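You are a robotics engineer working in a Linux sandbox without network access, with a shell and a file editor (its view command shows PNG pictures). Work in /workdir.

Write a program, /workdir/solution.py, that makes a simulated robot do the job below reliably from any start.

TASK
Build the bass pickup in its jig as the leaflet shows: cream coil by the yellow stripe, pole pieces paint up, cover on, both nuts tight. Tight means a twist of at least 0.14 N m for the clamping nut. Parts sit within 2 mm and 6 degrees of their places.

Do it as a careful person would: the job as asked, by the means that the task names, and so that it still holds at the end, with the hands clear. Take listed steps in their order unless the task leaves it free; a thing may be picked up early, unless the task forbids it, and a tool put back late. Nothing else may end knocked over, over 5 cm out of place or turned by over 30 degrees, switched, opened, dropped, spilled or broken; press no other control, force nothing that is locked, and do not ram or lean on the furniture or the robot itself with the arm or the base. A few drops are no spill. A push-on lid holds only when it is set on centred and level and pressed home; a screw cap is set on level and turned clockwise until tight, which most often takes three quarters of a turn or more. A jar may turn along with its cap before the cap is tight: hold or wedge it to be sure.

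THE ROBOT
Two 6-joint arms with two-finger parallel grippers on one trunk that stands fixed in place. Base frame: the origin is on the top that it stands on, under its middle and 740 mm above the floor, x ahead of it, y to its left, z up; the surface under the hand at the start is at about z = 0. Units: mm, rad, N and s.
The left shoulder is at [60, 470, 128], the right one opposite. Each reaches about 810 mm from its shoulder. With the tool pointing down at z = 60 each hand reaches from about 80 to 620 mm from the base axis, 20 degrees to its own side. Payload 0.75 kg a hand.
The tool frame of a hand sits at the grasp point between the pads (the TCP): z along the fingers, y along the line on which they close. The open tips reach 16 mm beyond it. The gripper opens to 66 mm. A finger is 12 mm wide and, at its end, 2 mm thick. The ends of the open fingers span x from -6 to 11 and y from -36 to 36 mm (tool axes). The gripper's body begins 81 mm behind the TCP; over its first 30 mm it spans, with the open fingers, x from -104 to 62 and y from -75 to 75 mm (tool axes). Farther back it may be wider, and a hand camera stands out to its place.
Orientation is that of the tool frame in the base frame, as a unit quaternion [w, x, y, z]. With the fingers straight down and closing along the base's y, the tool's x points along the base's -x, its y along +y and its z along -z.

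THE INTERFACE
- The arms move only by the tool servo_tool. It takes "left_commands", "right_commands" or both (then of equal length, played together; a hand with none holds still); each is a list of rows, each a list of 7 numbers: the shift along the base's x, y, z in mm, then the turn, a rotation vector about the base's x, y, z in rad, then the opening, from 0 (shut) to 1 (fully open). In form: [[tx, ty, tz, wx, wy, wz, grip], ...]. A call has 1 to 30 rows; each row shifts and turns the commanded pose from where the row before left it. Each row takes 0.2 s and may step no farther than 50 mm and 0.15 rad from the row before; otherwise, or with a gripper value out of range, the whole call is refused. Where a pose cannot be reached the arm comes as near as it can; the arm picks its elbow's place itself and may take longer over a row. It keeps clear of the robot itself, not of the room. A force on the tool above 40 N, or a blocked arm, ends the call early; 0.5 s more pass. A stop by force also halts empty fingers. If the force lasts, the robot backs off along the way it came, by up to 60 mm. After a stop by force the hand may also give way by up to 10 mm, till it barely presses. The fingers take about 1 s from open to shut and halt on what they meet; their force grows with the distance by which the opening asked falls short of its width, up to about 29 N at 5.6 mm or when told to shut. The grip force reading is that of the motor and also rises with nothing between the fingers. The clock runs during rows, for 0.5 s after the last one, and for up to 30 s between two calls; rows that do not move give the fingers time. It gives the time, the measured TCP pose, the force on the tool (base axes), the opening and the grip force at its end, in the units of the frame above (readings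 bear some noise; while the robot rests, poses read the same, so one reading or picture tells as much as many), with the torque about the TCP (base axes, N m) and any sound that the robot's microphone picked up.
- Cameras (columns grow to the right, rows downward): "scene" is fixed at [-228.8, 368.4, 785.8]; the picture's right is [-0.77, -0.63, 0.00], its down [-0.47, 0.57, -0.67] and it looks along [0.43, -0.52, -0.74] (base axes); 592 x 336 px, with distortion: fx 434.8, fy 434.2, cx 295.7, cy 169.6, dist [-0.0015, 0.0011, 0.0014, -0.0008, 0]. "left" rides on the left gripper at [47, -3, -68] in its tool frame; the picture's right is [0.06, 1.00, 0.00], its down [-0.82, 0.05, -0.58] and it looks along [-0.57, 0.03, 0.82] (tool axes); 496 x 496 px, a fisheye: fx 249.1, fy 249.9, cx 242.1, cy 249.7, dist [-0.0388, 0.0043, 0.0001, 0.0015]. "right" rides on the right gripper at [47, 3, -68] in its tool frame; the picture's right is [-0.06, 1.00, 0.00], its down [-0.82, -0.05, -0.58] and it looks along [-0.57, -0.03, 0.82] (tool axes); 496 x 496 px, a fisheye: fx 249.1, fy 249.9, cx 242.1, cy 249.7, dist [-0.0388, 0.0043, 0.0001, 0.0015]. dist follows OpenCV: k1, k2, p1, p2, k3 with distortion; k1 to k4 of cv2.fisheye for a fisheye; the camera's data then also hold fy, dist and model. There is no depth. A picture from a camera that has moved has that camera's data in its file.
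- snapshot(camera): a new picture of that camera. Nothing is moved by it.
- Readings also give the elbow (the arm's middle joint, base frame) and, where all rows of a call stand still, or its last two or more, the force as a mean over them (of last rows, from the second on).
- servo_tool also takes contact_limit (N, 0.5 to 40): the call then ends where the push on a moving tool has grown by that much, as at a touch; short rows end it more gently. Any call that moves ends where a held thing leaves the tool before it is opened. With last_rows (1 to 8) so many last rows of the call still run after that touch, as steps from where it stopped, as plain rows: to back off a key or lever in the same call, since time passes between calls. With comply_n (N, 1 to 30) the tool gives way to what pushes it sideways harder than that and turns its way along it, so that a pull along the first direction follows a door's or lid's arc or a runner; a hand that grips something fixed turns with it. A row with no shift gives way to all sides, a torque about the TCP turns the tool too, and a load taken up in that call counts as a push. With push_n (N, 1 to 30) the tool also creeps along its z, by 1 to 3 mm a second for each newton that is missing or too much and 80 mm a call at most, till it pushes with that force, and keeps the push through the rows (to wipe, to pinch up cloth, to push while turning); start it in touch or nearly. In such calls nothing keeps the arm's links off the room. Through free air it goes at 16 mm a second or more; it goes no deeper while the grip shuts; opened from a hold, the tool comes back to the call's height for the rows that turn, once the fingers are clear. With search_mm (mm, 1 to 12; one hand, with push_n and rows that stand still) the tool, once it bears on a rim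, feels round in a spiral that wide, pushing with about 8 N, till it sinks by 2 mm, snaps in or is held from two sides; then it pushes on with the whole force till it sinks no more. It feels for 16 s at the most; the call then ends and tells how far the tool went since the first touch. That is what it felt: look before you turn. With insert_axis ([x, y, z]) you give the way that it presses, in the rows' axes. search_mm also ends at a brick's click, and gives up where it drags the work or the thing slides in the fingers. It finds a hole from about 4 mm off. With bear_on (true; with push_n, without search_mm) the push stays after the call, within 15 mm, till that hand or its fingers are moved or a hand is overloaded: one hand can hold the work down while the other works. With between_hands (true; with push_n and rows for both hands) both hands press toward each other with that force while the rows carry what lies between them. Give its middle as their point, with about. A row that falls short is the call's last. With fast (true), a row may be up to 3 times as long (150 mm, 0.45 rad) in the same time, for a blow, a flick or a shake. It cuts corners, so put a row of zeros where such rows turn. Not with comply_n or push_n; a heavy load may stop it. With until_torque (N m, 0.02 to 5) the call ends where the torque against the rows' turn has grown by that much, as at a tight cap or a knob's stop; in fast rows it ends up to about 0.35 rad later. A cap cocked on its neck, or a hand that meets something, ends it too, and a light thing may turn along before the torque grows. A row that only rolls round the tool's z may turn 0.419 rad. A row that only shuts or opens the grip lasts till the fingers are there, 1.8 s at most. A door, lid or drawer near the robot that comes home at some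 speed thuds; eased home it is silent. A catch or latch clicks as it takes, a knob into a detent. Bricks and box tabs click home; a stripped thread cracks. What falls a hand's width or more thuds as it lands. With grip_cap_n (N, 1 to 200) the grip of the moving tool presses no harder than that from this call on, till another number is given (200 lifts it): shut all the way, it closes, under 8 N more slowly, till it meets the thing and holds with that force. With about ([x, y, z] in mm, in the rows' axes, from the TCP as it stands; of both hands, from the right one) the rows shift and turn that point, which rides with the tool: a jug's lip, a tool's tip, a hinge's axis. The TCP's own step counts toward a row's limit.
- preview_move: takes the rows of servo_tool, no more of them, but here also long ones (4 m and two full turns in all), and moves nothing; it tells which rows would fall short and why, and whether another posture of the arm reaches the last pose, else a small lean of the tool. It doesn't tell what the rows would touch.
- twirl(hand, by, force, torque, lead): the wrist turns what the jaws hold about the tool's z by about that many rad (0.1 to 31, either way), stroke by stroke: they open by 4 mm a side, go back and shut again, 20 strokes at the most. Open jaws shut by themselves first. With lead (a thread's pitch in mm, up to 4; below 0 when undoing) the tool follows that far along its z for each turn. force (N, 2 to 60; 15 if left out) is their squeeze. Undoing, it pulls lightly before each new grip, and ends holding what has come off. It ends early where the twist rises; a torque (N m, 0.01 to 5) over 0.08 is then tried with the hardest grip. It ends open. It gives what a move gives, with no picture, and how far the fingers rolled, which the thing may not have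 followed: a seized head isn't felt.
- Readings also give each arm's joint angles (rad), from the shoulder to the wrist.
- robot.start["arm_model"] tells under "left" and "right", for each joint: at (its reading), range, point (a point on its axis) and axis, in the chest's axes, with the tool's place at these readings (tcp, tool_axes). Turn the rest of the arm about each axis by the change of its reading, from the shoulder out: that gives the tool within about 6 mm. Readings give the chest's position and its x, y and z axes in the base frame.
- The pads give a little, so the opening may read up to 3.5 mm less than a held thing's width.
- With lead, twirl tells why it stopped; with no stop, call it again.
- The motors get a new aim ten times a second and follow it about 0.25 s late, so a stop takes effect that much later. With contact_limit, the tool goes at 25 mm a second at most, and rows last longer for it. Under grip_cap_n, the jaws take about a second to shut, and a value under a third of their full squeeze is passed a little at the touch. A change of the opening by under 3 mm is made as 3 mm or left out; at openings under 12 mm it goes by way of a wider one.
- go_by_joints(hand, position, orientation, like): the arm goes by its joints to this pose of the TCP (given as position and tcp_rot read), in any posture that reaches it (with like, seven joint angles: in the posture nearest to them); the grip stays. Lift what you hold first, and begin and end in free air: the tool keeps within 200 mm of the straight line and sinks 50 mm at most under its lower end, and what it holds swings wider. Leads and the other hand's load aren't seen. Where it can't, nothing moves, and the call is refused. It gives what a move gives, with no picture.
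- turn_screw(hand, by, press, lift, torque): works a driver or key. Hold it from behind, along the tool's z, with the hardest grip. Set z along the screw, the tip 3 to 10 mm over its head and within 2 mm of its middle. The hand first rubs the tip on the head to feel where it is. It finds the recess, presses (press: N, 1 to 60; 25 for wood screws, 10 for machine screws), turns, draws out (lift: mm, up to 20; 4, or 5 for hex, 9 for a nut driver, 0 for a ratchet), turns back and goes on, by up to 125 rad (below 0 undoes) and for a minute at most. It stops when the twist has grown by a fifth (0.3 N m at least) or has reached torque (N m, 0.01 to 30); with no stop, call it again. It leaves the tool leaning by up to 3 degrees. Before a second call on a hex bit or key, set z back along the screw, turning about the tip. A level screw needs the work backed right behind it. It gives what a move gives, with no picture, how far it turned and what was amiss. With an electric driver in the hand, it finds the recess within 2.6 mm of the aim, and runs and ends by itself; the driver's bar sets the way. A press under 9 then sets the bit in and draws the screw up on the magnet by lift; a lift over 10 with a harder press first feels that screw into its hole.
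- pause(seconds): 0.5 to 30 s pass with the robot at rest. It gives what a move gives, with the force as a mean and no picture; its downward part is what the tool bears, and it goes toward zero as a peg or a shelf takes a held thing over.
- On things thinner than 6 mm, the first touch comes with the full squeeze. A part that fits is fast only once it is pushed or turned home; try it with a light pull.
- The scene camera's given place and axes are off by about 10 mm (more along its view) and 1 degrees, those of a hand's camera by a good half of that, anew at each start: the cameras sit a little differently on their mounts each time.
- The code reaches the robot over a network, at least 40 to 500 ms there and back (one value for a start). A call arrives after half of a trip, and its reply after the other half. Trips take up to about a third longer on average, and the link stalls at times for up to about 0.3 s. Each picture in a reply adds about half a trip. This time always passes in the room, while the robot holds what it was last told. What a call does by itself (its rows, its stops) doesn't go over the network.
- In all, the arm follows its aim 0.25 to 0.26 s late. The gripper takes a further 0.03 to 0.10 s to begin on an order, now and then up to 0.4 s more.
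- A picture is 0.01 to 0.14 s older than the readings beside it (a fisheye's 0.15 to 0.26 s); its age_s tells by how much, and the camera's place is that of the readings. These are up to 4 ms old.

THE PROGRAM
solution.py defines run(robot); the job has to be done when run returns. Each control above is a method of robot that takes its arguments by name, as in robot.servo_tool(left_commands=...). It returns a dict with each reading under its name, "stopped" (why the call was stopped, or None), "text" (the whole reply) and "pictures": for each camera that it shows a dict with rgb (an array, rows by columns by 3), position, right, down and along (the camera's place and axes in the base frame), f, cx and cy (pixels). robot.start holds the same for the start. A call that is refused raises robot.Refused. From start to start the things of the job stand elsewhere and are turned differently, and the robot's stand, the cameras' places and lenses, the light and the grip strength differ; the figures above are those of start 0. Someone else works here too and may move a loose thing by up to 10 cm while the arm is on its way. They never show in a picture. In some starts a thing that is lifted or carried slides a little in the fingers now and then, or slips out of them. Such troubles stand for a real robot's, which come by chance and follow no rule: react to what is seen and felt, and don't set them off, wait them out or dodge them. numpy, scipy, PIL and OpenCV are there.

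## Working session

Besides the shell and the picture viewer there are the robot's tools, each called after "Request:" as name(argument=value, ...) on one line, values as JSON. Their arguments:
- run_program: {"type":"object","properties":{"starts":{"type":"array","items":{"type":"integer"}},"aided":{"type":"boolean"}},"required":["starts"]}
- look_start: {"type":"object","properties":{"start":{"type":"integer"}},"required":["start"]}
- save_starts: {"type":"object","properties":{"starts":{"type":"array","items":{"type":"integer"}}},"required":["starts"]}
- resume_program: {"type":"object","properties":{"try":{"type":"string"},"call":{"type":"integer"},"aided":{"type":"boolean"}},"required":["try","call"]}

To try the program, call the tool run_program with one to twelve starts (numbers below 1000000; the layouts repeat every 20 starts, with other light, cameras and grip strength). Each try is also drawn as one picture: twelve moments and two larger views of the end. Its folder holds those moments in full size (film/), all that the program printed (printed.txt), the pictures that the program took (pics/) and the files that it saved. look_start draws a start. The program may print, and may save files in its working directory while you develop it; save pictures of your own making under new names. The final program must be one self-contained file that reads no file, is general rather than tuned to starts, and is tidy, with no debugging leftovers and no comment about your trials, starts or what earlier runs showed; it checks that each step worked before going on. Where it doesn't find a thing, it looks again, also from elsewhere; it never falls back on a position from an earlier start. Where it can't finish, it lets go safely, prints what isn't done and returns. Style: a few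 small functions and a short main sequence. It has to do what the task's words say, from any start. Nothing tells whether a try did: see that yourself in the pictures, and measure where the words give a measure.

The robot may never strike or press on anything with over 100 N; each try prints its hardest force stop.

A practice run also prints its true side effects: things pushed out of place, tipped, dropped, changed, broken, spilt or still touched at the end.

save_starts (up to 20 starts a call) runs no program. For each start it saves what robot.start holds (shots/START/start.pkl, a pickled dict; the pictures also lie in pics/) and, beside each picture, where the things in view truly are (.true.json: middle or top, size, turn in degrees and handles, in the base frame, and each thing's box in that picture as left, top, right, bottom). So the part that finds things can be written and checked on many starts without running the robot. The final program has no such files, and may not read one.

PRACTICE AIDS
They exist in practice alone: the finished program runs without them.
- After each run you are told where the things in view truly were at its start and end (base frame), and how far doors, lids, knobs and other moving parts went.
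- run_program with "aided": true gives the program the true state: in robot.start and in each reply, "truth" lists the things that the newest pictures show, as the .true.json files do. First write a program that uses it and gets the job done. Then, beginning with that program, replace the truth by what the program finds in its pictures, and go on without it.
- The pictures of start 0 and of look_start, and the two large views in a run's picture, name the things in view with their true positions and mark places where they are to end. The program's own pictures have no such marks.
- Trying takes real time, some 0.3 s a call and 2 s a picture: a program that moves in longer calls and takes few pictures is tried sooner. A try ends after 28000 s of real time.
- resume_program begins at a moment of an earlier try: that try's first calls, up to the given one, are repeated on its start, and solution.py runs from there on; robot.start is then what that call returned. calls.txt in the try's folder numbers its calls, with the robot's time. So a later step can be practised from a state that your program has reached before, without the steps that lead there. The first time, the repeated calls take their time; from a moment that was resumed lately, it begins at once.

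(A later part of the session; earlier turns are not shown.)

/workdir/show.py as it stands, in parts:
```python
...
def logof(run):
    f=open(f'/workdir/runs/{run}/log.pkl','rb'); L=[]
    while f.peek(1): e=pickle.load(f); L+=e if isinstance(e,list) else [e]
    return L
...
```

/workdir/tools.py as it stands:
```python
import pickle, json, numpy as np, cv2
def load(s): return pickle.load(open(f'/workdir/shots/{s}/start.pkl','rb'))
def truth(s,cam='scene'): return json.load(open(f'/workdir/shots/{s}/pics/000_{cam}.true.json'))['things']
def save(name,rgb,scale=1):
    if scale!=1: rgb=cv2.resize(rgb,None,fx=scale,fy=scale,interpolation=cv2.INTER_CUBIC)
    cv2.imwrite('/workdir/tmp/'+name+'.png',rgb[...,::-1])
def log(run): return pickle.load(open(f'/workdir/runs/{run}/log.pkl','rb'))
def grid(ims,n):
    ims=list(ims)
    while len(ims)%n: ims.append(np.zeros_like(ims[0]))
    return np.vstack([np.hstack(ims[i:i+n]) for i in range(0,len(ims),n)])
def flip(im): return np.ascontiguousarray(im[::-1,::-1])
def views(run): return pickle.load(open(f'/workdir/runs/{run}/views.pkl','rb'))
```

View /workdir/tmp/s.png

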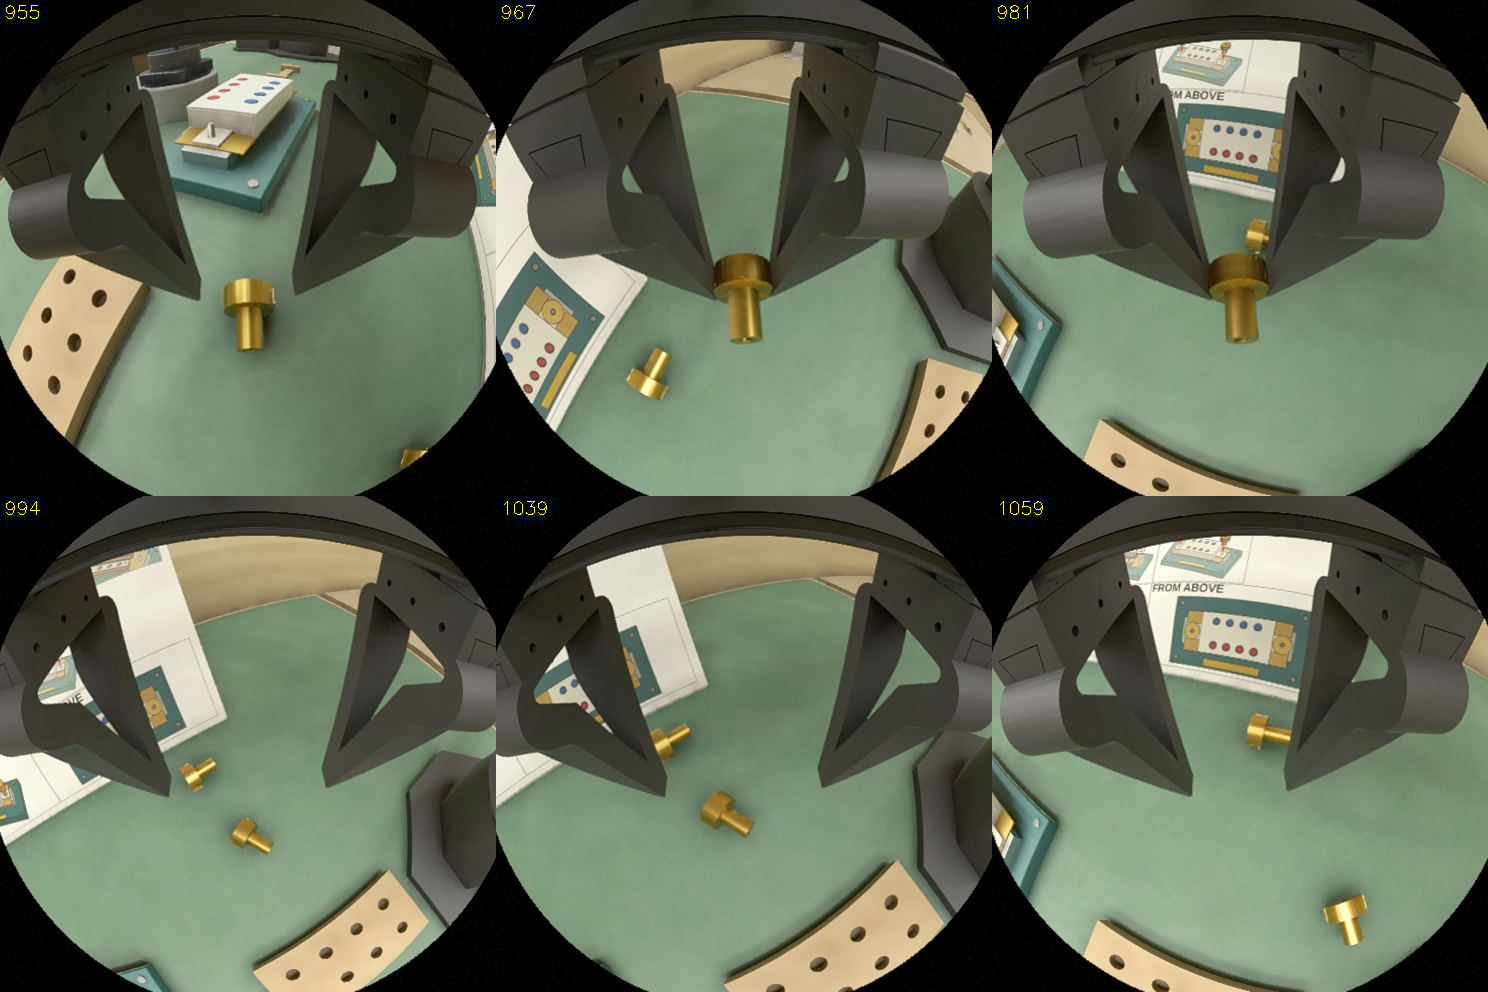

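```bash
cd /workdir && grep -n "log(" src/*.py | cut -c1-220; cat src/a_log.py; sed -n 1,60p dev_main.py
```

```text
src/a_log.py:3:def log(*items):
src/b_arm.py:166:                log("STOP", self.hand, self.tool[:3, 3], self.reply["stopped"] or [line for line in self.reply["text"].split("\n") if "reach" in line])
src/d_vision.py:57:        light = np.log(self.image + 8)
src/e_finding.py:225:            log("   round", kind, odd, odd, merit(place), sharp, place)
src/e_finding.py:345:            log("   flat", kind, form, score, painted(views, masks, paint, thing), place[:3, 3], place)
src/h_handling.py:39:    log("track", thing.kind, fit, thing.pose)
src/h_handling.py:40:    log("   filled", filled(fit))
src/h_handling.py:104:    log("load", thing.kind, fit, inv(arm.mount()) @ arm.taken)
src/h_handling.py:134:        log("  lower", round(aim, 1), (arm.tool - T)[:3, 3])
src/h_handling.py:216:            log("  drag", (arm.tool - T)[:3, 3], arm.reply[arm.hand + "_ft_force"])
src/h_handling.py:228:    log("  lined up", count, miss, (arm.tool - T)[2, 3])
src/h_handling.py:236:    log("  dip", (arm.tool - T)[:3, 3], np.array(arm.reply[arm.hand + "_ft_force"]))
src/h_handling.py:242:        log("  stir", radius, (arm.tool - T)[:3, 3], np.array(arm.reply[arm.hand + "_ft_force"]))
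src/h_handling.py:281:        log("  regrip", arm.width, arm.tool[:3, 3] - axis)
src/h_handling.py:295:        log("    ", twists[-1], drift, arm.width)
src/h_handling.py:298:    log("  nip", np.array(twists), arm.tool[:3, 3], arm.width)
src/h_handling.py:312:        log("  stroke", round(turned, 1), arm.tool[:3, 3], twist(arm), arm.width, bool(stopped), arm.reply[arm.hand + "_ft_force"])
src/h_handling.py:356:        log("jig", guide.kind, fit, guide.pose)
src/h_handling.py:367:            log("base", thing.kind, fit, drift @ thing.pose)
src/h_handling.py:432:            log("DRAG", step.kind, part.middle, part.pose[:3, 2])
src/h_handling.py:436:        log("FETCH", step.kind, plan.arm.hand, round(plan.cost, 1), part.middle, part.pose[:3, 2], "to", plan.target[:3, 3], "lean", round(np.degrees(np.arccos(-(plan.source @ plan.grip)[2, 2]))))
src/h_handling.py:451:    log("seated", part.kind, fit, seat)
src/h_handling.py:452:    log("   off", off, "jig", jig.score, jig.count, overlap(view, colour_masks(view), part.kind, fit.pose) if part.name in ROUND else "")
src/i_main.py:39:        log("TROUBLE", trouble)


def log(*items):
    if len(items) == 4 and hasattr(items[2], "score"):
        d = between(np.eye(4), inv(items[3]) @ items[2].pose)
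        items = items[:2] + ("%.2f" % items[2].score, items[2].count, np.r_[d[:3], np.degrees(d[3:])].round(1))
    LINES.append(" ".join(str(np.round(item, 2) if isinstance(item, (np.ndarray, np.floating)) else item) for item in items))
    open("log.txt", "a").write(LINES[-1] + "\n")


LINES = []
import sys; sys.path.insert(0,'/workdir')
import harness, lib
harness.instrument()
def run(robot):
    lib.run(harness.Proxy(robot))
```

```bash
cd /workdir && cat harness.py | head -70; python - <<'E'
from show import *
L=logof('089_start20')
import collections
print(collections.Counter(e['tag'] for e in L)); print(L[5].keys())
E
```

```text
import sys,time,pickle,os,copy; sys.path.insert(0,'/workdir')
import lib
from lib import *
np.set_printoptions(precision=2,suppress=True,linewidth=200)
USUAL={'taken','time','stopped','text','pictures','truth','chest position','chest axes'}
class Proxy:
    def __init__(s,robot,n=0): s.robot=robot; s.start=robot.start; s.Refused=robot.Refused; s.n=n; s.truth=None; s.last=None
    def __getattr__(s,name):
        f=getattr(s.robot,name)
        def call(**k):
            r=f(**k); s.n+=1; s.truth=r.get('truth',s.truth)
            for key in r:
                if name!='preview_move' and key not in USUAL and not key.startswith(('left_','right_')) and 'joints allow' not in key and 'so far' not in key: log('ODD',s.n,key,str(r[key])[:150])
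            if name=='snapshot': s.last=r
            if name=='preview_move' and 'every' not in r['text']: log('PREVIEW',r['text'][:200])
            return r
        return call
def checkpoint(b,name):
    r=b.robot; b.robot=None
    for a in b.arms: a.robot=None
    pickle.dump((b,r.n),open(f'ck_{name}.pkl','wb')); b.robot=r
    for a in b.arms: a.robot=r
    log('checkpoint',name,'call',r.n)
def restore(robot,path):
    b,n=pickle.load(open('/workdir/runs/'+path,'rb')); b.robot=Proxy(robot,n)
    for a in b.arms: a.robot=b.robot
    for a in b.arms: a.clockwise=np.eye(6)[5]*np.sign(a.axes[5]@a.flange[:3,2])
    for t in b.things: t.shape=SHAPES[t.name]
    b.verdicts=getattr(b,"verdicts",{})
    return b
def describe(b): print(' '.join(f"{t.kind}{'' if t.upright else '~'}{t.middle[:2].round().astype(int).tolist()}".replace(' ','') for t in b.things))
LOG=[]
def keep(b,arm,tag):
    r=b.robot.snapshot(camera=arm.hand); pic=r['pictures'][arm.hand]
    LOG.append(dict(tag=tag,hand=arm.hand,q=arm.q.copy(),width=arm.width,pic=pic,truth=r.get('truth'),errors=arm.errors.copy(),
        grip=arm.load,taken=getattr(arm,'taken',None),held=None if arm.held is None else b.things.index(arm.held),things=[(t.kind,t.pose.copy(),t.done) for t in b.things]))
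    pickle.dump(LOG.pop(),open('log.pkl','ab')); keep.n+=1; LINES.append(''); open('log.txt','a').write(f'[{keep.n-1}] '); return View(arm,pic)
keep.n=0
def relive(b,e):
    a=b.arms[e['hand']=='right']; a.q=e['q']; a.width=e['width']; a.errors=e['errors']; a.load=e['grip']; a.taken=e.get('taken'); b.things=[]
    for k,T,d in e['things']: b.things.append(Thing(k,T)); b.things[-1].done=d
    b.jig=b.things[0]; a.held=None if e['held'] is None else b.things[e['held']]
    return a,View(a,e['pic'])
def six(T):
    d=between(np.eye(4),T); return np.r_[d[:3],np.degrees(d[3:])]
def spy():
    def look(b,arm): return keep(b,arm,f'{b.robot.n}')
    Bench.look=look
def truth_line(T,kind=None):
    return ' '.join(f"{t['name'].replace(' ','_')}{np.round(t['centre']).astype(int).tolist()}t{round(t.get('tilt',0))}".replace(' ','') for t in T or [] if 'centre' in t and (kind is None or kind in t['name']))
def instrument():
    spy(); build,recover,explore,inspect,search=lib.build,lib.recover,Bench.explore,Bench.inspect,Bench.search
    def stock(b): log('STOCK',' '.join(f"{t.kind}{'' if t.upright else '~'}{t.middle.round().astype(int).tolist()}".replace(' ','') for t in b.things if not t.done))
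    def b2(b,step):
        build(b,step); checkpoint(b,f"s{sum(t.done for t in b.things)-4}")
    def r2(b,step):
        checkpoint(b,f't{b.robot.n}'); recover(b,step)
    def e2(b): explore(b); stock(b); checkpoint(b,'explored')
    def i2(b,p,r): inspect(b,p,r); stock(b)
    def s2(b,t): search(b,t); stock(b)
    lib.build,lib.recover,Bench.explore,Bench.inspect,Bench.search=b2,r2,e2,i2,s2
Counter({'9': 1, '13': 1, '16': 1, '19': 1, '22': 1, '26': 1, '29': 1, '32': 1, '35': 1, '38': 1, '44': 1, '48': 1, '51': 1, '54': 1, '57': 1, '61': 1, '64': 1, '67': 1, '71': 1, '74': 1, '78': 1, '81': 1, '86': 1, '89': 1, '95': 1, '97': 1, '107': 1, '110': 1, '114': 1, '128': 1, '132': 1, '136': 1, '146': 1, '149': 1, '161': 1, '165': 1, '169': 1, '178': 1, '182': 1, '192': 1, '280': 1, '284': 1, '294': 1, '297': 1, '307': 1, '308': 1, '313': 1, '316': 1, '327': 1, '330': 1, '341': 1, '342': 1, '347': 1, '351': 1, '362': 1, '365': 1, '375': 1, '376': 1, '381': 1, '385': 1, '393': 1, '396': 1, '405': 1, '408': 1, '420': 1, '423': 1, '434': 1, '435': 1, '519': 1, '522': 1, '529': 1, '532': 1, '543': 1, '544': 1, '549': 1, '551': 1, '561': 1, '564': 1, '574': 1, '575': 1, '580': 1, '583': 1, '593': 1, '596': 1, '607': 1, '608': 1, '613': 1, '616': 1, '625': 1, '628': 1, '642': 1, '643': 1, '648': 1, '651': 1, '660': 1, '663': 1, '667': 1, '679': 1, '769': 1, '772': 1, '775': 1, '778': 1, '785': 1, '789': 1, '800': 1, '815': 1, '818': 1, '828': 1, '831': 1, '903': 1, '910': 1, '915': 1, '920': 1, '925': 1, '931': 1, '935': 1, '945': 1, '958': 1, '963': 1, '968': 1, '973': 1, '981': 1, '984': 1, '996': 1, '1011': 1, '1014': 1, '1024': 1, '1027': 1, '1099': 1})
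dict_keys(['tag', 'hand', 'q', 'width', 'pic', 'truth', 'errors', 'grip', 'taken', 'held', 'things'])
```

Request:
run_program(starts=[88,89,90,91,92,93,94,95,96,97,98,99])

```text
start 88: the program ran to its end; ended at 2251 s after 1263 calls; force stops 0; side effects: none; picture: runs/091_start88/film.png
truly, at the start (base frame, mm): pickup baseplate middle [283.0, 235.0, 18.0], turned -90.0 degrees; pickup coil middle [417.0, 2.0, 6.0], turned 115.0 degrees; pole piece middle [272.0, -190.0, 14.0], turned -90.0 degrees; pole piece middle [139.0, -233.0, 10.0], turned -138.0 degrees; pole piece middle [365.0, -195.0, 10.0], turned -155.0 degrees; pole piece middle [337.0, -353.0, 10.0], turned 80.0 degrees; pickup coil middle [386.0, 213.0, 6.0], turned -5.0 degrees; pole piece middle [76.0, -216.0, 10.0], turned -82.0 degrees; pole piece middle [221.0, -213.0, 10.0], turned -144.0 degrees; pole piece middle [412.0, -106.0, 10.0], turned 156.0 degrees; pole piece middle [182.0, -230.0, 10.0], turned 100.0 degrees; pickup cover middle [497.0, 197.0, 10.0], turned 87.0 degrees; clamping nut middle [337.0, -148.0, 11.0], turned -106.0 degrees; clamping nut middle [386.0, -347.0, 11.0], turned -157.0 degrees; leaflet middle [619.0, -108.0, 133.0], turned -90.0 degrees
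truly, at the end (base frame, mm): pickup baseplate middle [313.0, 0.0, 32.0], turned -90.0 degrees; pickup coil middle [296.0, 0.0, 36.0], turned 90.0 degrees; pole piece middle [296.0, 28.0, 40.0], turned 159.0 degrees; pole piece middle [296.0, 9.0, 40.0], turned 104.0 degrees; pole piece middle [296.0, -10.0, 40.0], turned -104.0 degrees; pole piece middle [296.0, -29.0, 40.0], turned 46.0 degrees; pickup coil middle [329.0, 0.0, 36.0], turned 90.0 degrees; pole piece middle [329.0, 9.0, 40.0], turned 135.0 degrees; pole piece middle [329.0, -29.0, 40.0], turned 113.0 degrees; pole piece middle [329.0, 28.0, 40.0], turned 136.0 degrees; pole piece middle [329.0, -10.0, 40.0], turned -15.0 degrees; pickup cover middle [313.0, -1.0, 40.0], turned 90.0 degrees; clamping nut middle [313.0, 63.0, 48.0], turned -171.0 degrees; clamping nut middle [313.0, -63.0, 48.0], turned -125.0 degrees

start 89: the program ran to its end; ended at 2090 s after 1775 calls; force stops 0; side effects: none; picture: runs/091_start89/film.png
truly, at the start (base frame, mm): pickup baseplate middle [133.0, 235.0, 18.0], turned -90.0 degrees; pickup coil middle [80.0, 51.0, 6.0], turned 82.0 degrees; pole piece middle [154.0, -190.0, 14.0], turned -166.0 degrees; pole piece middle [97.0, -223.0, 10.0], turned -22.0 degrees; pole piece middle [-32.0, -101.0, 10.0], turned -162.0 degrees; pole piece middle [154.0, -280.0, 14.0], turned -90.0 degrees; pickup coil middle [178.0, 349.0, 6.0], turned -5.0 degrees; pole piece middle [133.0, -104.0, 10.0], turned 35.0 degrees; pole piece middle [23.0, -165.0, 10.0], turned 82.0 degrees; pole piece middle [207.0, -146.0, 10.0], turned 40.0 degrees; pole piece middle [41.0, -216.0, 10.0], turned -20.0 degrees; pickup cover middle [304.0, 224.0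, 10.0], turned 95.0 degrees; clamping nut middle [266.0, -142.0, 11.0], turned -102.0 degrees; clamping nut middle [369.0, -278.0, 11.0], turned 75.0 degrees; leaflet middle [475.0, -20.0, 133.0], turned -94.0 degrees
truly, at the end (base frame, mm): pickup baseplate middle [163.0, 1.0, 32.0], turned -90.0 degrees; pickup coil middle [147.0, 0.0, 36.0], turned 90.0 degrees; pole piece middle [147.0, -28.0, 40.0], turned -165.0 degrees; pole piece middle [147.0, 10.0, 40.0], turned 45.0 degrees; pole piece middle [147.0, 29.0, 40.0], turned -135.0 degrees; pole piece middle [147.0, -9.0, 40.0], turned -45.0 degrees; pickup coil middle [180.0, 0.0, 36.0], turned 90.0 degrees; pole piece middle [180.0, 29.0, 40.0], turned 15.0 degrees; pole piece middle [180.0, 10.0, 40.0], turned 135.0 degrees; pole piece middle [180.0, -28.0, 40.0], turned 45.0 degrees; pole piece middle [180.0, -9.0, 40.0], turned 15.0 degrees; pickup cover middle [162.0, -1.0, 40.0], turned 90.0 degrees; clamping nut middle [163.0, 63.0, 48.0], turned -52.0 degrees; clamping nut middle [163.0, -63.0, 48.0], turned -23.0 degrees
Mishap on trying to fit a red pole: the pole does not sit in its place

start 90: the program ran to its end; ended at 1966 s after 1304 calls; force stops 0; side effects: none; picture: runs/091_start90/film.png
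truly, at the start (base frame, mm): pickup baseplate middle [133.0, 185.0, 18.0], turned -90.0 degrees; pickup coil middle [206.0, 109.0, 6.0], turned -131.0 degrees; pole piece middle [36.0, -207.0, 10.0], turned -116.0 degrees; pole piece middle [191.0, -404.0, 10.0], turned 70.0 degrees; pole piece middle [-4.0, -238.0, 10.0], turned 63.0 degrees; pole piece middle [9.0, -289.0, 10.0], turned -138.0 degrees; pickup coil middle [175.0, 325.0, 6.0], turned -117.0 degrees; pole piece middle [47.0, -270.0, 10.0], turned 28.0 degrees; pole piece middle [236.0, -296.0, 10.0], turned -121.0 degrees; pole piece middle [63.0, -62.0, 10.0], turned -147.0 degrees; pole piece middle [183.0, -289.0, 10.0], turned 154.0 degrees; pickup cover middle [348.0, 212.0, 10.0], turned 59.0 degrees; clamping nut middle [261.0, -224.0, 11.0], turned -135.0 degrees; clamping nut middle [254.0, -345.0, 11.0], turned 103.0 degrees; leaflet middle [406.0, -102.0, 133.0], turned -89.0 degrees
truly, at the end (base frame, mm): pickup baseplate middle [163.0, -49.0, 32.0], turned -90.0 degrees; pickup coil middle [146.0, -50.0, 36.0], turned -90.0 degrees; pole piece middle [147.0, -78.0, 40.0], turned -135.0 degrees; pole piece middle [147.0, -21.0, 40.0], turned 135.0 degrees; pole piece middle [146.0, -59.0, 40.0], turned 105.0 degrees; pole piece middle [147.0, -40.0, 40.0], turned -165.0 degrees; pickup coil middle [179.0, -50.0, 36.0], turned 90.0 degrees; pole piece middle [180.0, -40.0, 40.0], turned 45.0 degrees; pole piece middle [180.0, -78.0, 40.0], turned -165.0 degrees; pole piece middle [179.0, -21.0, 40.0], turned 15.0 degrees; pole piece middle [180.0, -59.0, 40.0], turned 75.0 degrees; pickup cover middle [163.0, -51.0, 40.0], turned 90.0 degrees; clamping nut middle [163.0, 13.0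, 48.0], turned 119.0 degrees; clamping nut middle [163.0, -113.0, 48.0], turned -155.0 degrees; leaflet middle [406.0, -102.0, 133.0], turned -89.0 degrees

start 91: the program ran to its end; ended at 2032 s after 1062 calls; force stops 0; side effects: none; picture: runs/091_start91/film.png
truly, at the start (base frame, mm): pickup baseplate middle [283.0, 235.0, 18.0], turned -90.0 degrees; pickup coil middle [441.0, 13.0, 6.0], turned -69.0 degrees; pole piece middle [197.0, -69.0, 10.0], turned 88.0 degrees; pole piece middle [125.0, -156.0, 10.0], turned -173.0 degrees; pole piece middle [329.0, -255.0, 10.0], turned -59.0 degrees; pole piece middle [362.0, -376.0, 10.0], turned 98.0 degrees; pickup coil middle [371.0, 249.0, 6.0], turned 139.0 degrees; pole piece middle [180.0, -234.0, 10.0], turned 0.0 degrees; pole piece middle [218.0, -371.0, 10.0], turned 95.0 degrees; pole piece middle [315.0, -160.0, 10.0], turned 151.0 degrees; pole piece middle [355.0, -190.0, 10.0], turned 139.0 degrees; pickup cover middle [467.0, 153.0, 10.0], turned -86.0 degrees; clamping nut middle [434.0, -138.0, 11.0], turned -4.0 degrees; clamping nut middle [383.0, -241.0, 11.0], turned -95.0 degrees; leaflet middle [641.0, 48.0, 133.0], turned -87.0 degrees
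truly, at the end (base frame, mm): pickup baseplate middle [313.0, 0.0, 32.0], turned -90.0 degrees; pickup coil middle [296.0, 0.0, 36.0], turned -90.0 degrees; pole piece middle [296.0, -10.0, 40.0], turned -45.0 degrees; pole piece middle [296.0, 9.0, 40.0], turned 55.0 degrees; pole piece middle [296.0, 28.0, 40.0], turned -165.0 degrees; pole piece middle [296.0, -29.0, 40.0], turned 87.0 degrees; pickup coil middle [329.0, 0.0, 36.0], turned 90.0 degrees; pole piece middle [329.0, -10.0, 40.0], turned -116.0 degrees; pole piece middle [328.0, 9.0, 40.0], turned -16.0 degrees; pole piece middle [329.0, 28.0, 40.0], turned 158.0 degrees; pole piece middle [329.0, -29.0, 40.0], turned 55.0 degrees; pickup cover middle [313.0, -1.0, 40.0], turned -90.0 degrees; clamping nut middle [313.0, 63.0, 48.0], turned 79.0 degrees; clamping nut middle [313.0, -63.0, 48.0], turned -22.0 degrees

start 92: the program ran to its end; ended at 1644 s after 1038 calls; force stops 0; side effects: none; picture: runs/091_start92/film.png
truly, at the start (base frame, mm): pickup baseplate middle [283.0, 235.0, 18.0], turned -90.0 degrees; pickup coil middle [352.0, 172.0, 6.0], turned -69.0 degrees; pole piece middle [412.0, -97.0, 10.0], turned 144.0 degrees; pole piece middle [246.0, -242.0, 10.0], turned 145.0 degrees; pole piece middle [205.0, -210.0, 10.0], turned 39.0 degrees; pole piece middle [139.0, -162.0, 10.0], turned -112.0 degrees; pickup coil middle [363.0, 284.0, 6.0], turned -90.0 degrees; pole piece middle [375.0, -247.0, 10.0], turned -10.0 degrees; pole piece middle [222.0, -125.0, 10.0], turned -34.0 degrees; pole piece middle [174.0, -129.0, 10.0], turned 168.0 degrees; pole piece middle [270.0, -349.0, 10.0], turned -80.0 degrees; pickup cover middle [444.0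, 278.0, 10.0], turned -107.0 degrees; clamping nut middle [454.0, -198.0, 11.0], turned -70.0 degrees; clamping nut middle [478.0, -279.0, 11.0], turned 110.0 degrees; leaflet middle [651.0, 27.0, 133.0], turned -89.0 degrees
truly, at the end (base frame, mm): pickup baseplate middle [313.0, 0.0, 32.0], turned -90.0 degrees; pickup coil middle [297.0, 0.0, 36.0], turned 90.0 degrees; pole piece middle [297.0, -10.0, 40.0], turned -161.0 degrees; pole piece middle [297.0, 28.0, 40.0], turned -80.0 degrees; pole piece middle [297.0, -29.0, 40.0], turned -6.0 degrees; pole piece middle [297.0, 9.0, 40.0], turned 123.0 degrees; pickup coil middle [330.0, 0.0, 36.0], turned 90.0 degrees; pole piece middle [330.0, -10.0, 40.0], turned -117.0 degrees; pole piece middle [330.0, 9.0, 40.0], turned -156.0 degrees; pole piece middle [330.0, 28.0, 40.0], turned 86.0 degrees; pole piece middle [330.0, -29.0, 40.0], turned -156.0 degrees; pickup cover middle [313.0, -1.0, 40.0], turned -90.0 degrees; clamping nut middle [313.0, 63.0, 48.0], turned 149.0 degrees; clamping nut middle [313.0, -63.0, 48.0], turned 158.0 degrees

start 93: the program ran to its end; ended at 1729 s after 1229 calls; force stops 0; side effects: none; picture: runs/091_start93/film.png
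truly, at the start (base frame, mm): pickup baseplate middle [183.0, 235.0, 18.0], turned -90.0 degrees; pickup coil middle [390.0, 66.0, 6.0], turned 93.0 degrees; pole piece middle [139.0, -332.0, 10.0], turned 70.0 degrees; pole piece middle [126.0, -151.0, 10.0], turned 142.0 degrees; pole piece middle [263.0, -301.0, 10.0], turned -73.0 degrees; pickup coil middle [280.0, 338.0, 6.0], turned -108.0 degrees; pole piece middle [-2.0, -248.0, 10.0], turned 15.0 degrees; pole piece middle [234.0, -422.0, 10.0], turned -104.0 degrees; pole piece middle [204.0, -190.0, 14.0], turned -90.0 degrees; pole piece middle [31.0, -183.0, 10.0], turned -94.0 degrees; pickup cover middle [358.0, 225.0, 10.0], turned -86.0 degrees; clamping nut middle [231.0, -155.0, 11.0], turned -161.0 degrees; clamping nut middle [381.0, -170.0, 11.0], turned 134.0 degrees; leaflet middle [553.0, -35.0, 133.0], turned -95.0 degrees
truly, at the end (base frame, mm): pickup baseplate middle [213.0, 0.0, 32.0], turned -90.0 degrees; pickup coil middle [196.0, 0.0, 36.0], turned -90.0 degrees; pole piece middle [196.0, 28.0, 40.0], turned -108.0 degrees; pole piece middle [196.0, 9.0, 40.0], turned -72.0 degrees; pole piece middle [196.0, -10.0, 40.0], turned -175.0 degrees; pole piece middle [196.0, -29.0, 40.0], turned -49.0 degrees; pickup coil middle [229.0, 0.0, 36.0], turned -90.0 degrees; pole piece middle [229.0, -10.0, 40.0], turned 42.0 degrees; pole piece middle [229.0, 28.0, 40.0], turned 140.0 degrees; pole piece middle [229.0, 9.0, 40.0], turned -42.0 degrees; pole piece middle [229.0, -29.0, 40.0], turned -85.0 degrees; pickup cover middle [213.0, -1.0, 40.0], turned -90.0 degrees; clamping nut middle [213.0, -63.0, 48.0], turned -19.0 degrees; clamping nut middle [213.0, 63.0, 48.0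], turned -101.0 degrees

start 94: the program ran to its end; ended at 1733 s after 1151 calls; force stops 0; side effects: none; picture: runs/091_start94/film.png
truly, at the start (base frame, mm): pickup baseplate middle [183.0, 285.0, 18.0], turned -90.0 degrees; pickup coil middle [302.0, 229.0, 6.0], turned 87.0 degrees; pole piece middle [143.0, -134.0, 10.0], turned -110.0 degrees; pole piece middle [70.0, -115.0, 10.0], turned -47.0 degrees; pole piece middle [71.0, 6.0, 10.0], turned 42.0 degrees; pole piece middle [204.0, -230.0, 14.0], turned -90.0 degrees; pickup coil middle [327.0, 424.0, 6.0], turned 15.0 degrees; pole piece middle [15.0, -79.0, 10.0], turned 154.0 degrees; pole piece middle [251.0, -277.0, 10.0], turned 167.0 degrees; pole piece middle [242.0, -76.0, 10.0], turned 123.0 degrees; pole piece middle [263.0, -140.0, 10.0], turned 147.0 degrees; pickup cover middle [439.0, 315.0, 10.0], turned -8.0 degrees; clamping nut middle [369.0, -69.0, 11.0], turned 95.0 degrees; clamping nut middle [311.0, -84.0, 11.0], turned 128.0 degrees; leaflet middle [522.0, -17.0, 133.0], turned -88.0 degrees
truly, at the end (base frame, mm): pickup baseplate middle [213.0, 51.0, 32.0], turned -90.0 degrees; pickup coil middle [197.0, 50.0, 36.0], turned 90.0 degrees; pole piece middle [197.0, 60.0, 40.0], turned -15.0 degrees; pole piece middle [197.0, 41.0, 40.0], turned -15.0 degrees; pole piece middle [196.0, 79.0, 40.0], turned -45.0 degrees; pole piece middle [197.0, 22.0, 40.0], turned -165.0 degrees; pickup coil middle [229.0, 50.0, 36.0], turned -90.0 degrees; pole piece middle [229.0, 79.0, 40.0], turned 135.0 degrees; pole piece middle [230.0, 22.0, 40.0], turned 75.0 degrees; pole piece middle [230.0, 60.0, 40.0], turned 15.0 degrees; pole piece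 middle [229.0, 41.0, 40.0], turned -165.0 degrees; pickup cover middle [212.0, 49.0, 40.0], turned -90.0 degrees; clamping nut middle [213.0, 113.0, 48.0], turned 145.0 degrees; clamping nut middle [213.0, -13.0, 48.0], turned 133.0 degrees
Mishap on trying to fit a nut: the nut is no longer where it was

start 95: the program ran to its end; ended at 2011 s after 1366 calls; force stops 0; side effects: none; picture: runs/091_start95/film.png
truly, at the start (base frame, mm): pickup baseplate middle [133.0, 235.0, 18.0], turned -90.0 degrees; pickup coil middle [325.0, 18.0, 6.0], turned -156.0 degrees; pole piece middle [180.0, -239.0, 10.0], turned -40.0 degrees; pole piece middle [106.0, -132.0, 10.0], turned -35.0 degrees; pole piece middle [73.0, -97.0, 10.0], turned 93.0 degrees; pole piece middle [154.0, -280.0, 14.0], turned -90.0 degrees; pickup coil middle [224.0, 252.0, 6.0], turned 65.0 degrees; pole piece middle [-18.0, -213.0, 10.0], turned 29.0 degrees; pole piece middle [202.0, -365.0, 10.0], turned -145.0 degrees; pole piece middle [96.0, -238.0, 10.0], turned 146.0 degrees; pickup cover middle [321.0, 248.0, 10.0], turned -70.0 degrees; clamping nut middle [295.0, -65.0, 11.0], turned 29.0 degrees; clamping nut middle [293.0, -212.0, 11.0], turned 169.0 degrees; leaflet middle [516.0, -78.0, 133.0], turned -88.0 degrees
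truly, at the end (base frame, mm): pickup baseplate middle [163.0, 0.0, 32.0], turned -90.0 degrees; pickup coil middle [146.0, 0.0, 36.0], turned -90.0 degrees; pole piece middle [146.0, 28.0, 40.0], turned -135.0 degrees; pole piece middle [146.0, -29.0, 40.0], turned -35.0 degrees; pole piece middle [146.0, 9.0, 40.0], turned -117.0 degrees; pole piece middle [146.0, -10.0, 40.0], turned -46.0 degrees; pickup coil middle [179.0, 0.0, 36.0], turned 90.0 degrees; pole piece middle [179.0, -29.0, 40.0], turned 4.0 degrees; pole piece middle [179.0, 9.0, 40.0], turned 91.0 degrees; pole piece middle [179.0, 28.0, 40.0], turned -123.0 degrees; pole piece middle [179.0, -10.0, 40.0], turned -156.0 degrees; pickup cover middle [163.0, -1.0, 40.0], turned -90.0 degrees; clamping nut middle [163.0, 63.0, 48.0], turned -142.0 degrees; clamping nut middle [163.0, -63.0, 48.0], turned 176.0 degrees; leaflet middle [516.0, -78.0, 133.0], turned -88.0 degrees
Mishap on trying to fit a cream coil: the coil is no longer where it was

start 96: the program ran to its end; ended at 2190 s after 1498 calls; force stops 0; side effects: none; picture: runs/091_start96/film.png
truly, at the start (base frame, mm): pickup baseplate middle [233.0, 235.0, 18.0], turned -90.0 degrees; pickup coil middle [281.0, 128.0, 6.0], turned -6.0 degrees; pole piece middle [104.0, -157.0, 10.0], turned -21.0 degrees; pole piece middle [114.0, -198.0, 10.0], turned 154.0 degrees; pole piece middle [148.0, -142.0, 10.0], turned 43.0 degrees; pole piece middle [128.0, -239.0, 10.0], turned -136.0 degrees; pickup coil middle [318.0, 220.0, 6.0], turned -52.0 degrees; pole piece middle [170.0, -52.0, 10.0], turned 35.0 degrees; pole piece middle [196.0, -260.0, 10.0], turned 158.0 degrees; pole piece middle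 [165.0, -183.0, 10.0], turned -71.0 degrees; pole piece middle [179.0, -296.0, 5.0], turned 95.0 degrees; pickup cover middle [436.0, 222.0, 10.0], turned -70.0 degrees; clamping nut middle [309.0, -162.0, 11.0], turned -76.0 degrees; clamping nut middle [314.0, -257.0, 11.0], turned -64.0 degrees; leaflet middle [496.0, -113.0, 133.0], turned -82.0 degrees
truly, at the end (base frame, mm): pickup baseplate middle [263.0, 1.0, 32.0], turned -90.0 degrees; pickup coil middle [247.0, 0.0, 36.0], turned -90.0 degrees; pole piece middle [247.0, 29.0, 40.0], turned 15.0 degrees; pole piece middle [247.0, 10.0, 40.0], turned -165.0 degrees; pole piece middle [248.0, -9.0, 40.0], turned 75.0 degrees; pole piece middle [247.0, -28.0, 40.0], turned -135.0 degrees; pickup coil middle [280.0, 0.0, 36.0], turned -90.0 degrees; pole piece middle [280.0, -9.0, 40.0], turned 75.0 degrees; pole piece middle [280.0, 10.0, 40.0], turned -105.0 degrees; pole piece middle [280.0, -28.0, 40.0], turned -75.0 degrees; pole piece middle [281.0, 29.0, 40.0], turned 45.0 degrees; pickup cover middle [263.0, -1.0, 40.0], turned -90.0 degrees; clamping nut middle [263.0, 63.0, 48.0], turned -101.0 degrees; clamping nut middle [263.0, -63.0, 48.0], turned -96.0 degrees; leaflet middle [496.0, -113.0, 133.0], turned -82.0 degrees

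start 97: the program ran to its end; ended at 2403 s after 1719 calls; force stops 0; side effects: none; picture: runs/091_start97/film.png
truly, at the start (base frame, mm): pickup baseplate middle [233.0, 185.0, 18.0], turned -90.0 degrees; pickup coil middle [318.0, 106.0, 6.0], turned -90.0 degrees; pole piece middle [159.0, -153.0, 10.0], turned 87.0 degrees; pole piece middle [185.0, -67.0, 10.0], turned -26.0 degrees; pole piece middle [167.0, -343.0, 10.0], turned -109.0 degrees; pickup coil middle [173.0, 350.0, 6.0], turned -43.0 degrees; pole piece middle [138.0, -217.0, 10.0], turned -44.0 degrees; pole piece middle [222.0, -330.0, 14.0], turned -90.0 degrees; pole piece middle [201.0, -173.0, 10.0], turned -146.0 degrees; pickup cover middle [411.0, 109.0, 10.0], turned 92.0 degrees; clamping nut middle [292.0, -167.0, 11.0], turned 29.0 degrees; clamping nut middle [354.0, -315.0, 11.0], turned 74.0 degrees; leaflet middle [595.0, -57.0, 133.0], turned -97.0 degrees
truly, at the end (base frame, mm): pickup baseplate middle [263.0, -50.0, 32.0], turned -90.0 degrees; pickup coil middle [246.0, -50.0, 36.0], turned -90.0 degrees; pole piece middle [246.0, -79.0, 40.0], turned 71.0 degrees; pole piece middle [246.0, -60.0, 40.0], turned -47.0 degrees; pole piece middle [246.0, -22.0, 40.0], turned 45.0 degrees; pole piece middle [246.0, -41.0, 40.0], turned -51.0 degrees; pickup coil middle [279.0, -50.0, 36.0], turned 90.0 degrees; pole piece middle [279.0, -60.0, 40.0], turned 11.0 degrees; pole piece middle [279.0, -22.0, 40.0], turned -17.0 degrees; pole piece middle [279.0, -79.0, 40.0], turned -155.0 degrees; pole piece middle [279.0, -41.0, 40.0], turned 101.0 degrees; pickup cover middle [263.0, -51.0, 40.0], turned 90.0 degrees; clamping nut middle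 [263.0, 13.0, 48.0], turned -164.0 degrees; clamping nut middle [263.0, -113.0, 48.0], turned -37.0 degrees
Mishap on trying to fit a plate: stopped in row 10 (left hand): the held thing left the tool; the commanded pose is now the measured one
Mishap on trying to fit a plate: stopped in row 4 (right hand): the held thing left the tool; the commanded pose is now the measured one
Mishap on trying to fit a black coil: stopped in row 5 (left hand): the held thing left the tool; the commanded pose is now the measured one
Mishap on trying to fit a black coil: no black part is in sight

start 98: the program ran to its end; ended at 100 s after 63 calls; force stops 0; side effects: none; picture: runs/091_start98/film.png
truly, at the start (base frame, mm): pickup baseplate middle [83.0, 235.0, 18.0], turned -90.0 degrees; pickup coil middle [208.0, 132.0, 6.0], turned 140.0 degrees; pole piece middle [-7.0, -145.0, 10.0], turned 33.0 degrees; pole piece middle [72.0, -250.0, 14.0], turned -90.0 degrees; pole piece middle [57.0, -140.0, 10.0], turned -86.0 degrees; pole piece middle [275.0, -179.0, 10.0], turned -154.0 degrees; pickup coil middle [170.0, 357.0, 6.0], turned 95.0 degrees; pole piece middle [104.0, -145.0, 5.0], turned -169.0 degrees; pole piece middle [-4.0, -344.0, 10.0], turned -124.0 degrees; pole piece middle [30.0, -127.0, 10.0], turned -89.0 degrees; pole piece middle [-68.0, -267.0, 10.0], turned -85.0 degrees; pickup cover middle [341.0, 244.0, 10.0], turned -135.0 degrees; clamping nut middle [275.0, -132.0, 11.0], turned 50.0 degrees; clamping nut middle [217.0, -267.0, 11.0], turned 177.0 degrees; leaflet middle [440.0, -74.0, 133.0], turned -96.0 degrees
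truly, at the end (base frame, mm): pickup baseplate middle [83.0, 235.0, 18.0], turned -90.0 degrees; pickup coil middle [208.0, 132.0, 6.0], turned 140.0 degrees; pole piece middle [-7.0, -145.0, 10.0], turned 33.0 degrees; pole piece middle [72.0, -250.0, 14.0], turned -90.0 degrees; pole piece middle [57.0, -140.0, 10.0], turned -86.0 degrees; pole piece middle [275.0, -179.0, 10.0], turned -154.0 degrees; pickup coil middle [170.0, 357.0, 6.0], turned 95.0 degrees; pole piece middle [104.0, -145.0, 5.0], turned -169.0 degrees; pole piece middle [-4.0, -344.0, 10.0], turned -124.0 degrees; pole piece middle [30.0, -127.0, 10.0], turned -89.0 degrees; pole piece middle [-68.0, -267.0, 10.0], turned -85.0 degrees; pickup cover middle [341.0, 244.0, 10.0], turned -135.0 degrees; clamping nut middle [275.0, -132.0, 11.0], turned 50.0 degrees; clamping nut middle [217.0, -267.0, 11.0], turned 177.0 degrees; leaflet middle [440.0, -74.0, 133.0], turned -96.0 degrees
Could not begin: the jig is nowhere to be seen
Not done: fit a plate, fit a cream coil, fit a black coil, fit a blue pole, fit a blue pole, fit a blue pole, fit a blue pole, fit a red pole, fit a red pole, fit a red pole, fit a red pole, fit a cover, fit a nut, fit a nut, tighten a nut, tighten a nut

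start 99: the program ran to its end; ended at 243 s after 141 calls; force stops 0; side effects: none; picture: runs/091_start99/film.png
truly, at the start (base frame, mm): pickup baseplate middle [283.0, 235.0, 18.0], turned -90.0 degrees; pickup coil middle [322.0, 141.0, 6.0], turned -175.0 degrees; pole piece middle [118.0, -61.0, 10.0], turned -114.0 degrees; pole piece middle [245.0, -282.0, 10.0], turned 17.0 degrees; pole piece middle [304.0, -220.0, 14.0], turned -90.0 degrees; pole piece middle [430.0, -214.0, 10.0], turned 26.0 degrees; pickup coil middle [418.0, 361.0, 6.0], turned 31.0 degrees; pole piece middle [245.0, -195.0, 10.0], turned -114.0 degrees; pole piece middle [133.0, -331.0, 10.0], turned -139.0 degrees; pole piece middle [147.0, -67.0, 10.0], turned 22.0 degrees; pole piece middle [247.0, -235.0, 10.0], turned 49.0 degrees; pickup cover middle [474.0, 260.0, 10.0], turned -17.0 degrees; clamping nut middle [407.0, -107.0, 11.0], turned -57.0 degrees; clamping nut middle [292.0, -394.0, 11.0], turned -78.0 degrees; leaflet middle [624.0, -78.0, 133.0], turned -100.0 degrees
truly, at the end (base frame, mm): pickup baseplate middle [283.0, 235.0, 18.0], turned -90.0 degrees; pickup coil middle [322.0, 141.0, 6.0], turned -175.0 degrees; pole piece middle [118.0, -61.0, 10.0], turned -114.0 degrees; pole piece middle [245.0, -282.0, 10.0], turned 17.0 degrees; pole piece middle [304.0, -220.0, 14.0], turned -90.0 degrees; pole piece middle [430.0, -214.0, 10.0], turned 26.0 degrees; pickup coil middle [418.0, 361.0, 6.0], turned 31.0 degrees; pole piece middle [245.0, -195.0, 10.0], turned -114.0 degrees; pole piece middle [133.0, -331.0, 10.0], turned -139.0 degrees; pole piece middle [147.0, -67.0, 10.0], turned 22.0 degrees; pole piece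 middle [247.0, -235.0, 10.0], turned 49.0 degrees; pickup cover middle [474.0, 260.0, 10.0], turned -17.0 degrees; clamping nut middle [407.0, -107.0, 11.0], turned -57.0 degrees; clamping nut middle [292.0, -394.0, 11.0], turned -78.0 degrees
Mishap on trying to fit a plate: no plate part is in sight
Mishap on trying to fit a plate: no clear way leads to a pose
Mishap on trying to fit a plate: no clear way leads to a pose
Mishap on trying to fit a plate: no clear way leads to a pose
Mishap on trying to fit a plate: no clear way leads to a pose
Mishap on trying to fit a plate: no clear way leads to a pose
Mishap on trying to fit a plate: no clear way leads to a pose
Mishap on trying to fit a plate: no clear way leads to a pose
Not done: fit a plate, fit a cream coil, fit a black coil, fit a blue pole, fit a blue pole, fit a blue pole, fit a blue pole, fit a red pole, fit a red pole, fit a red pole, fit a red pole, fit a cover, fit a nut, fit a nut, tighten a nut, tighten a nut
```

```bash
cd /workdir && ls runs/091_start98/pics | grep png | tr '\n' ' '; echo; ls runs/091_start99/pics | grep png | tr '\n' ' '; python - <<'E'
import cv2,numpy as np,glob,os
for s in (98,99):
    fs=sorted(glob.glob(f'runs/091_start{s}/pics/*.png'),key=lambda f:int(os.path.basename(f).split('_')[0]))
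    fs=[f for f in fs if 'scene' not in f]
    fs=fs[2:14] if s==98 else fs[2:26:2]
    ims=[]
    for f in fs:
        im=cv2.resize(cv2.imread(f)[::-1,::-1].copy(),(372,372),interpolation=cv2.INTER_AREA)
        cv2.putText(im,os.path.basename(f),(4,18),0,.5,(0,255,255),1); ims.append(im)
    cv2.imwrite(f'tmp/s{s}.png',np.vstack([np.hstack(ims[i:i+4]) for i in (0,4,8)]))
E
```

```text
000_left.png 000_right.png 000_scene.png 012_left.png 017_left.png 021_left.png 025_left.png 028_left.png 034_left.png 039_left.png 043_left.png 047_left.png 050_left.png 057_left.png 062_left.png 066_left.png 070_left.png 073_left.png 
000_left.png 000_right.png 000_scene.png 013_left.png 018_left.png 022_left.png 026_left.png 030_left.png 036_left.png 041_left.png 045_left.png 049_left.png 052_left.png 057_left.png 061_left.png 064_left.png 069_left.png 074_left.png 081_right.png 086_right.png 090_right.png 094_right.png 097_right.png 102_right.png 106_right.png 109_right.png 113_right.png 116_right.png 126_right.png 129_right.png 137_left.png 140_left.png 
```

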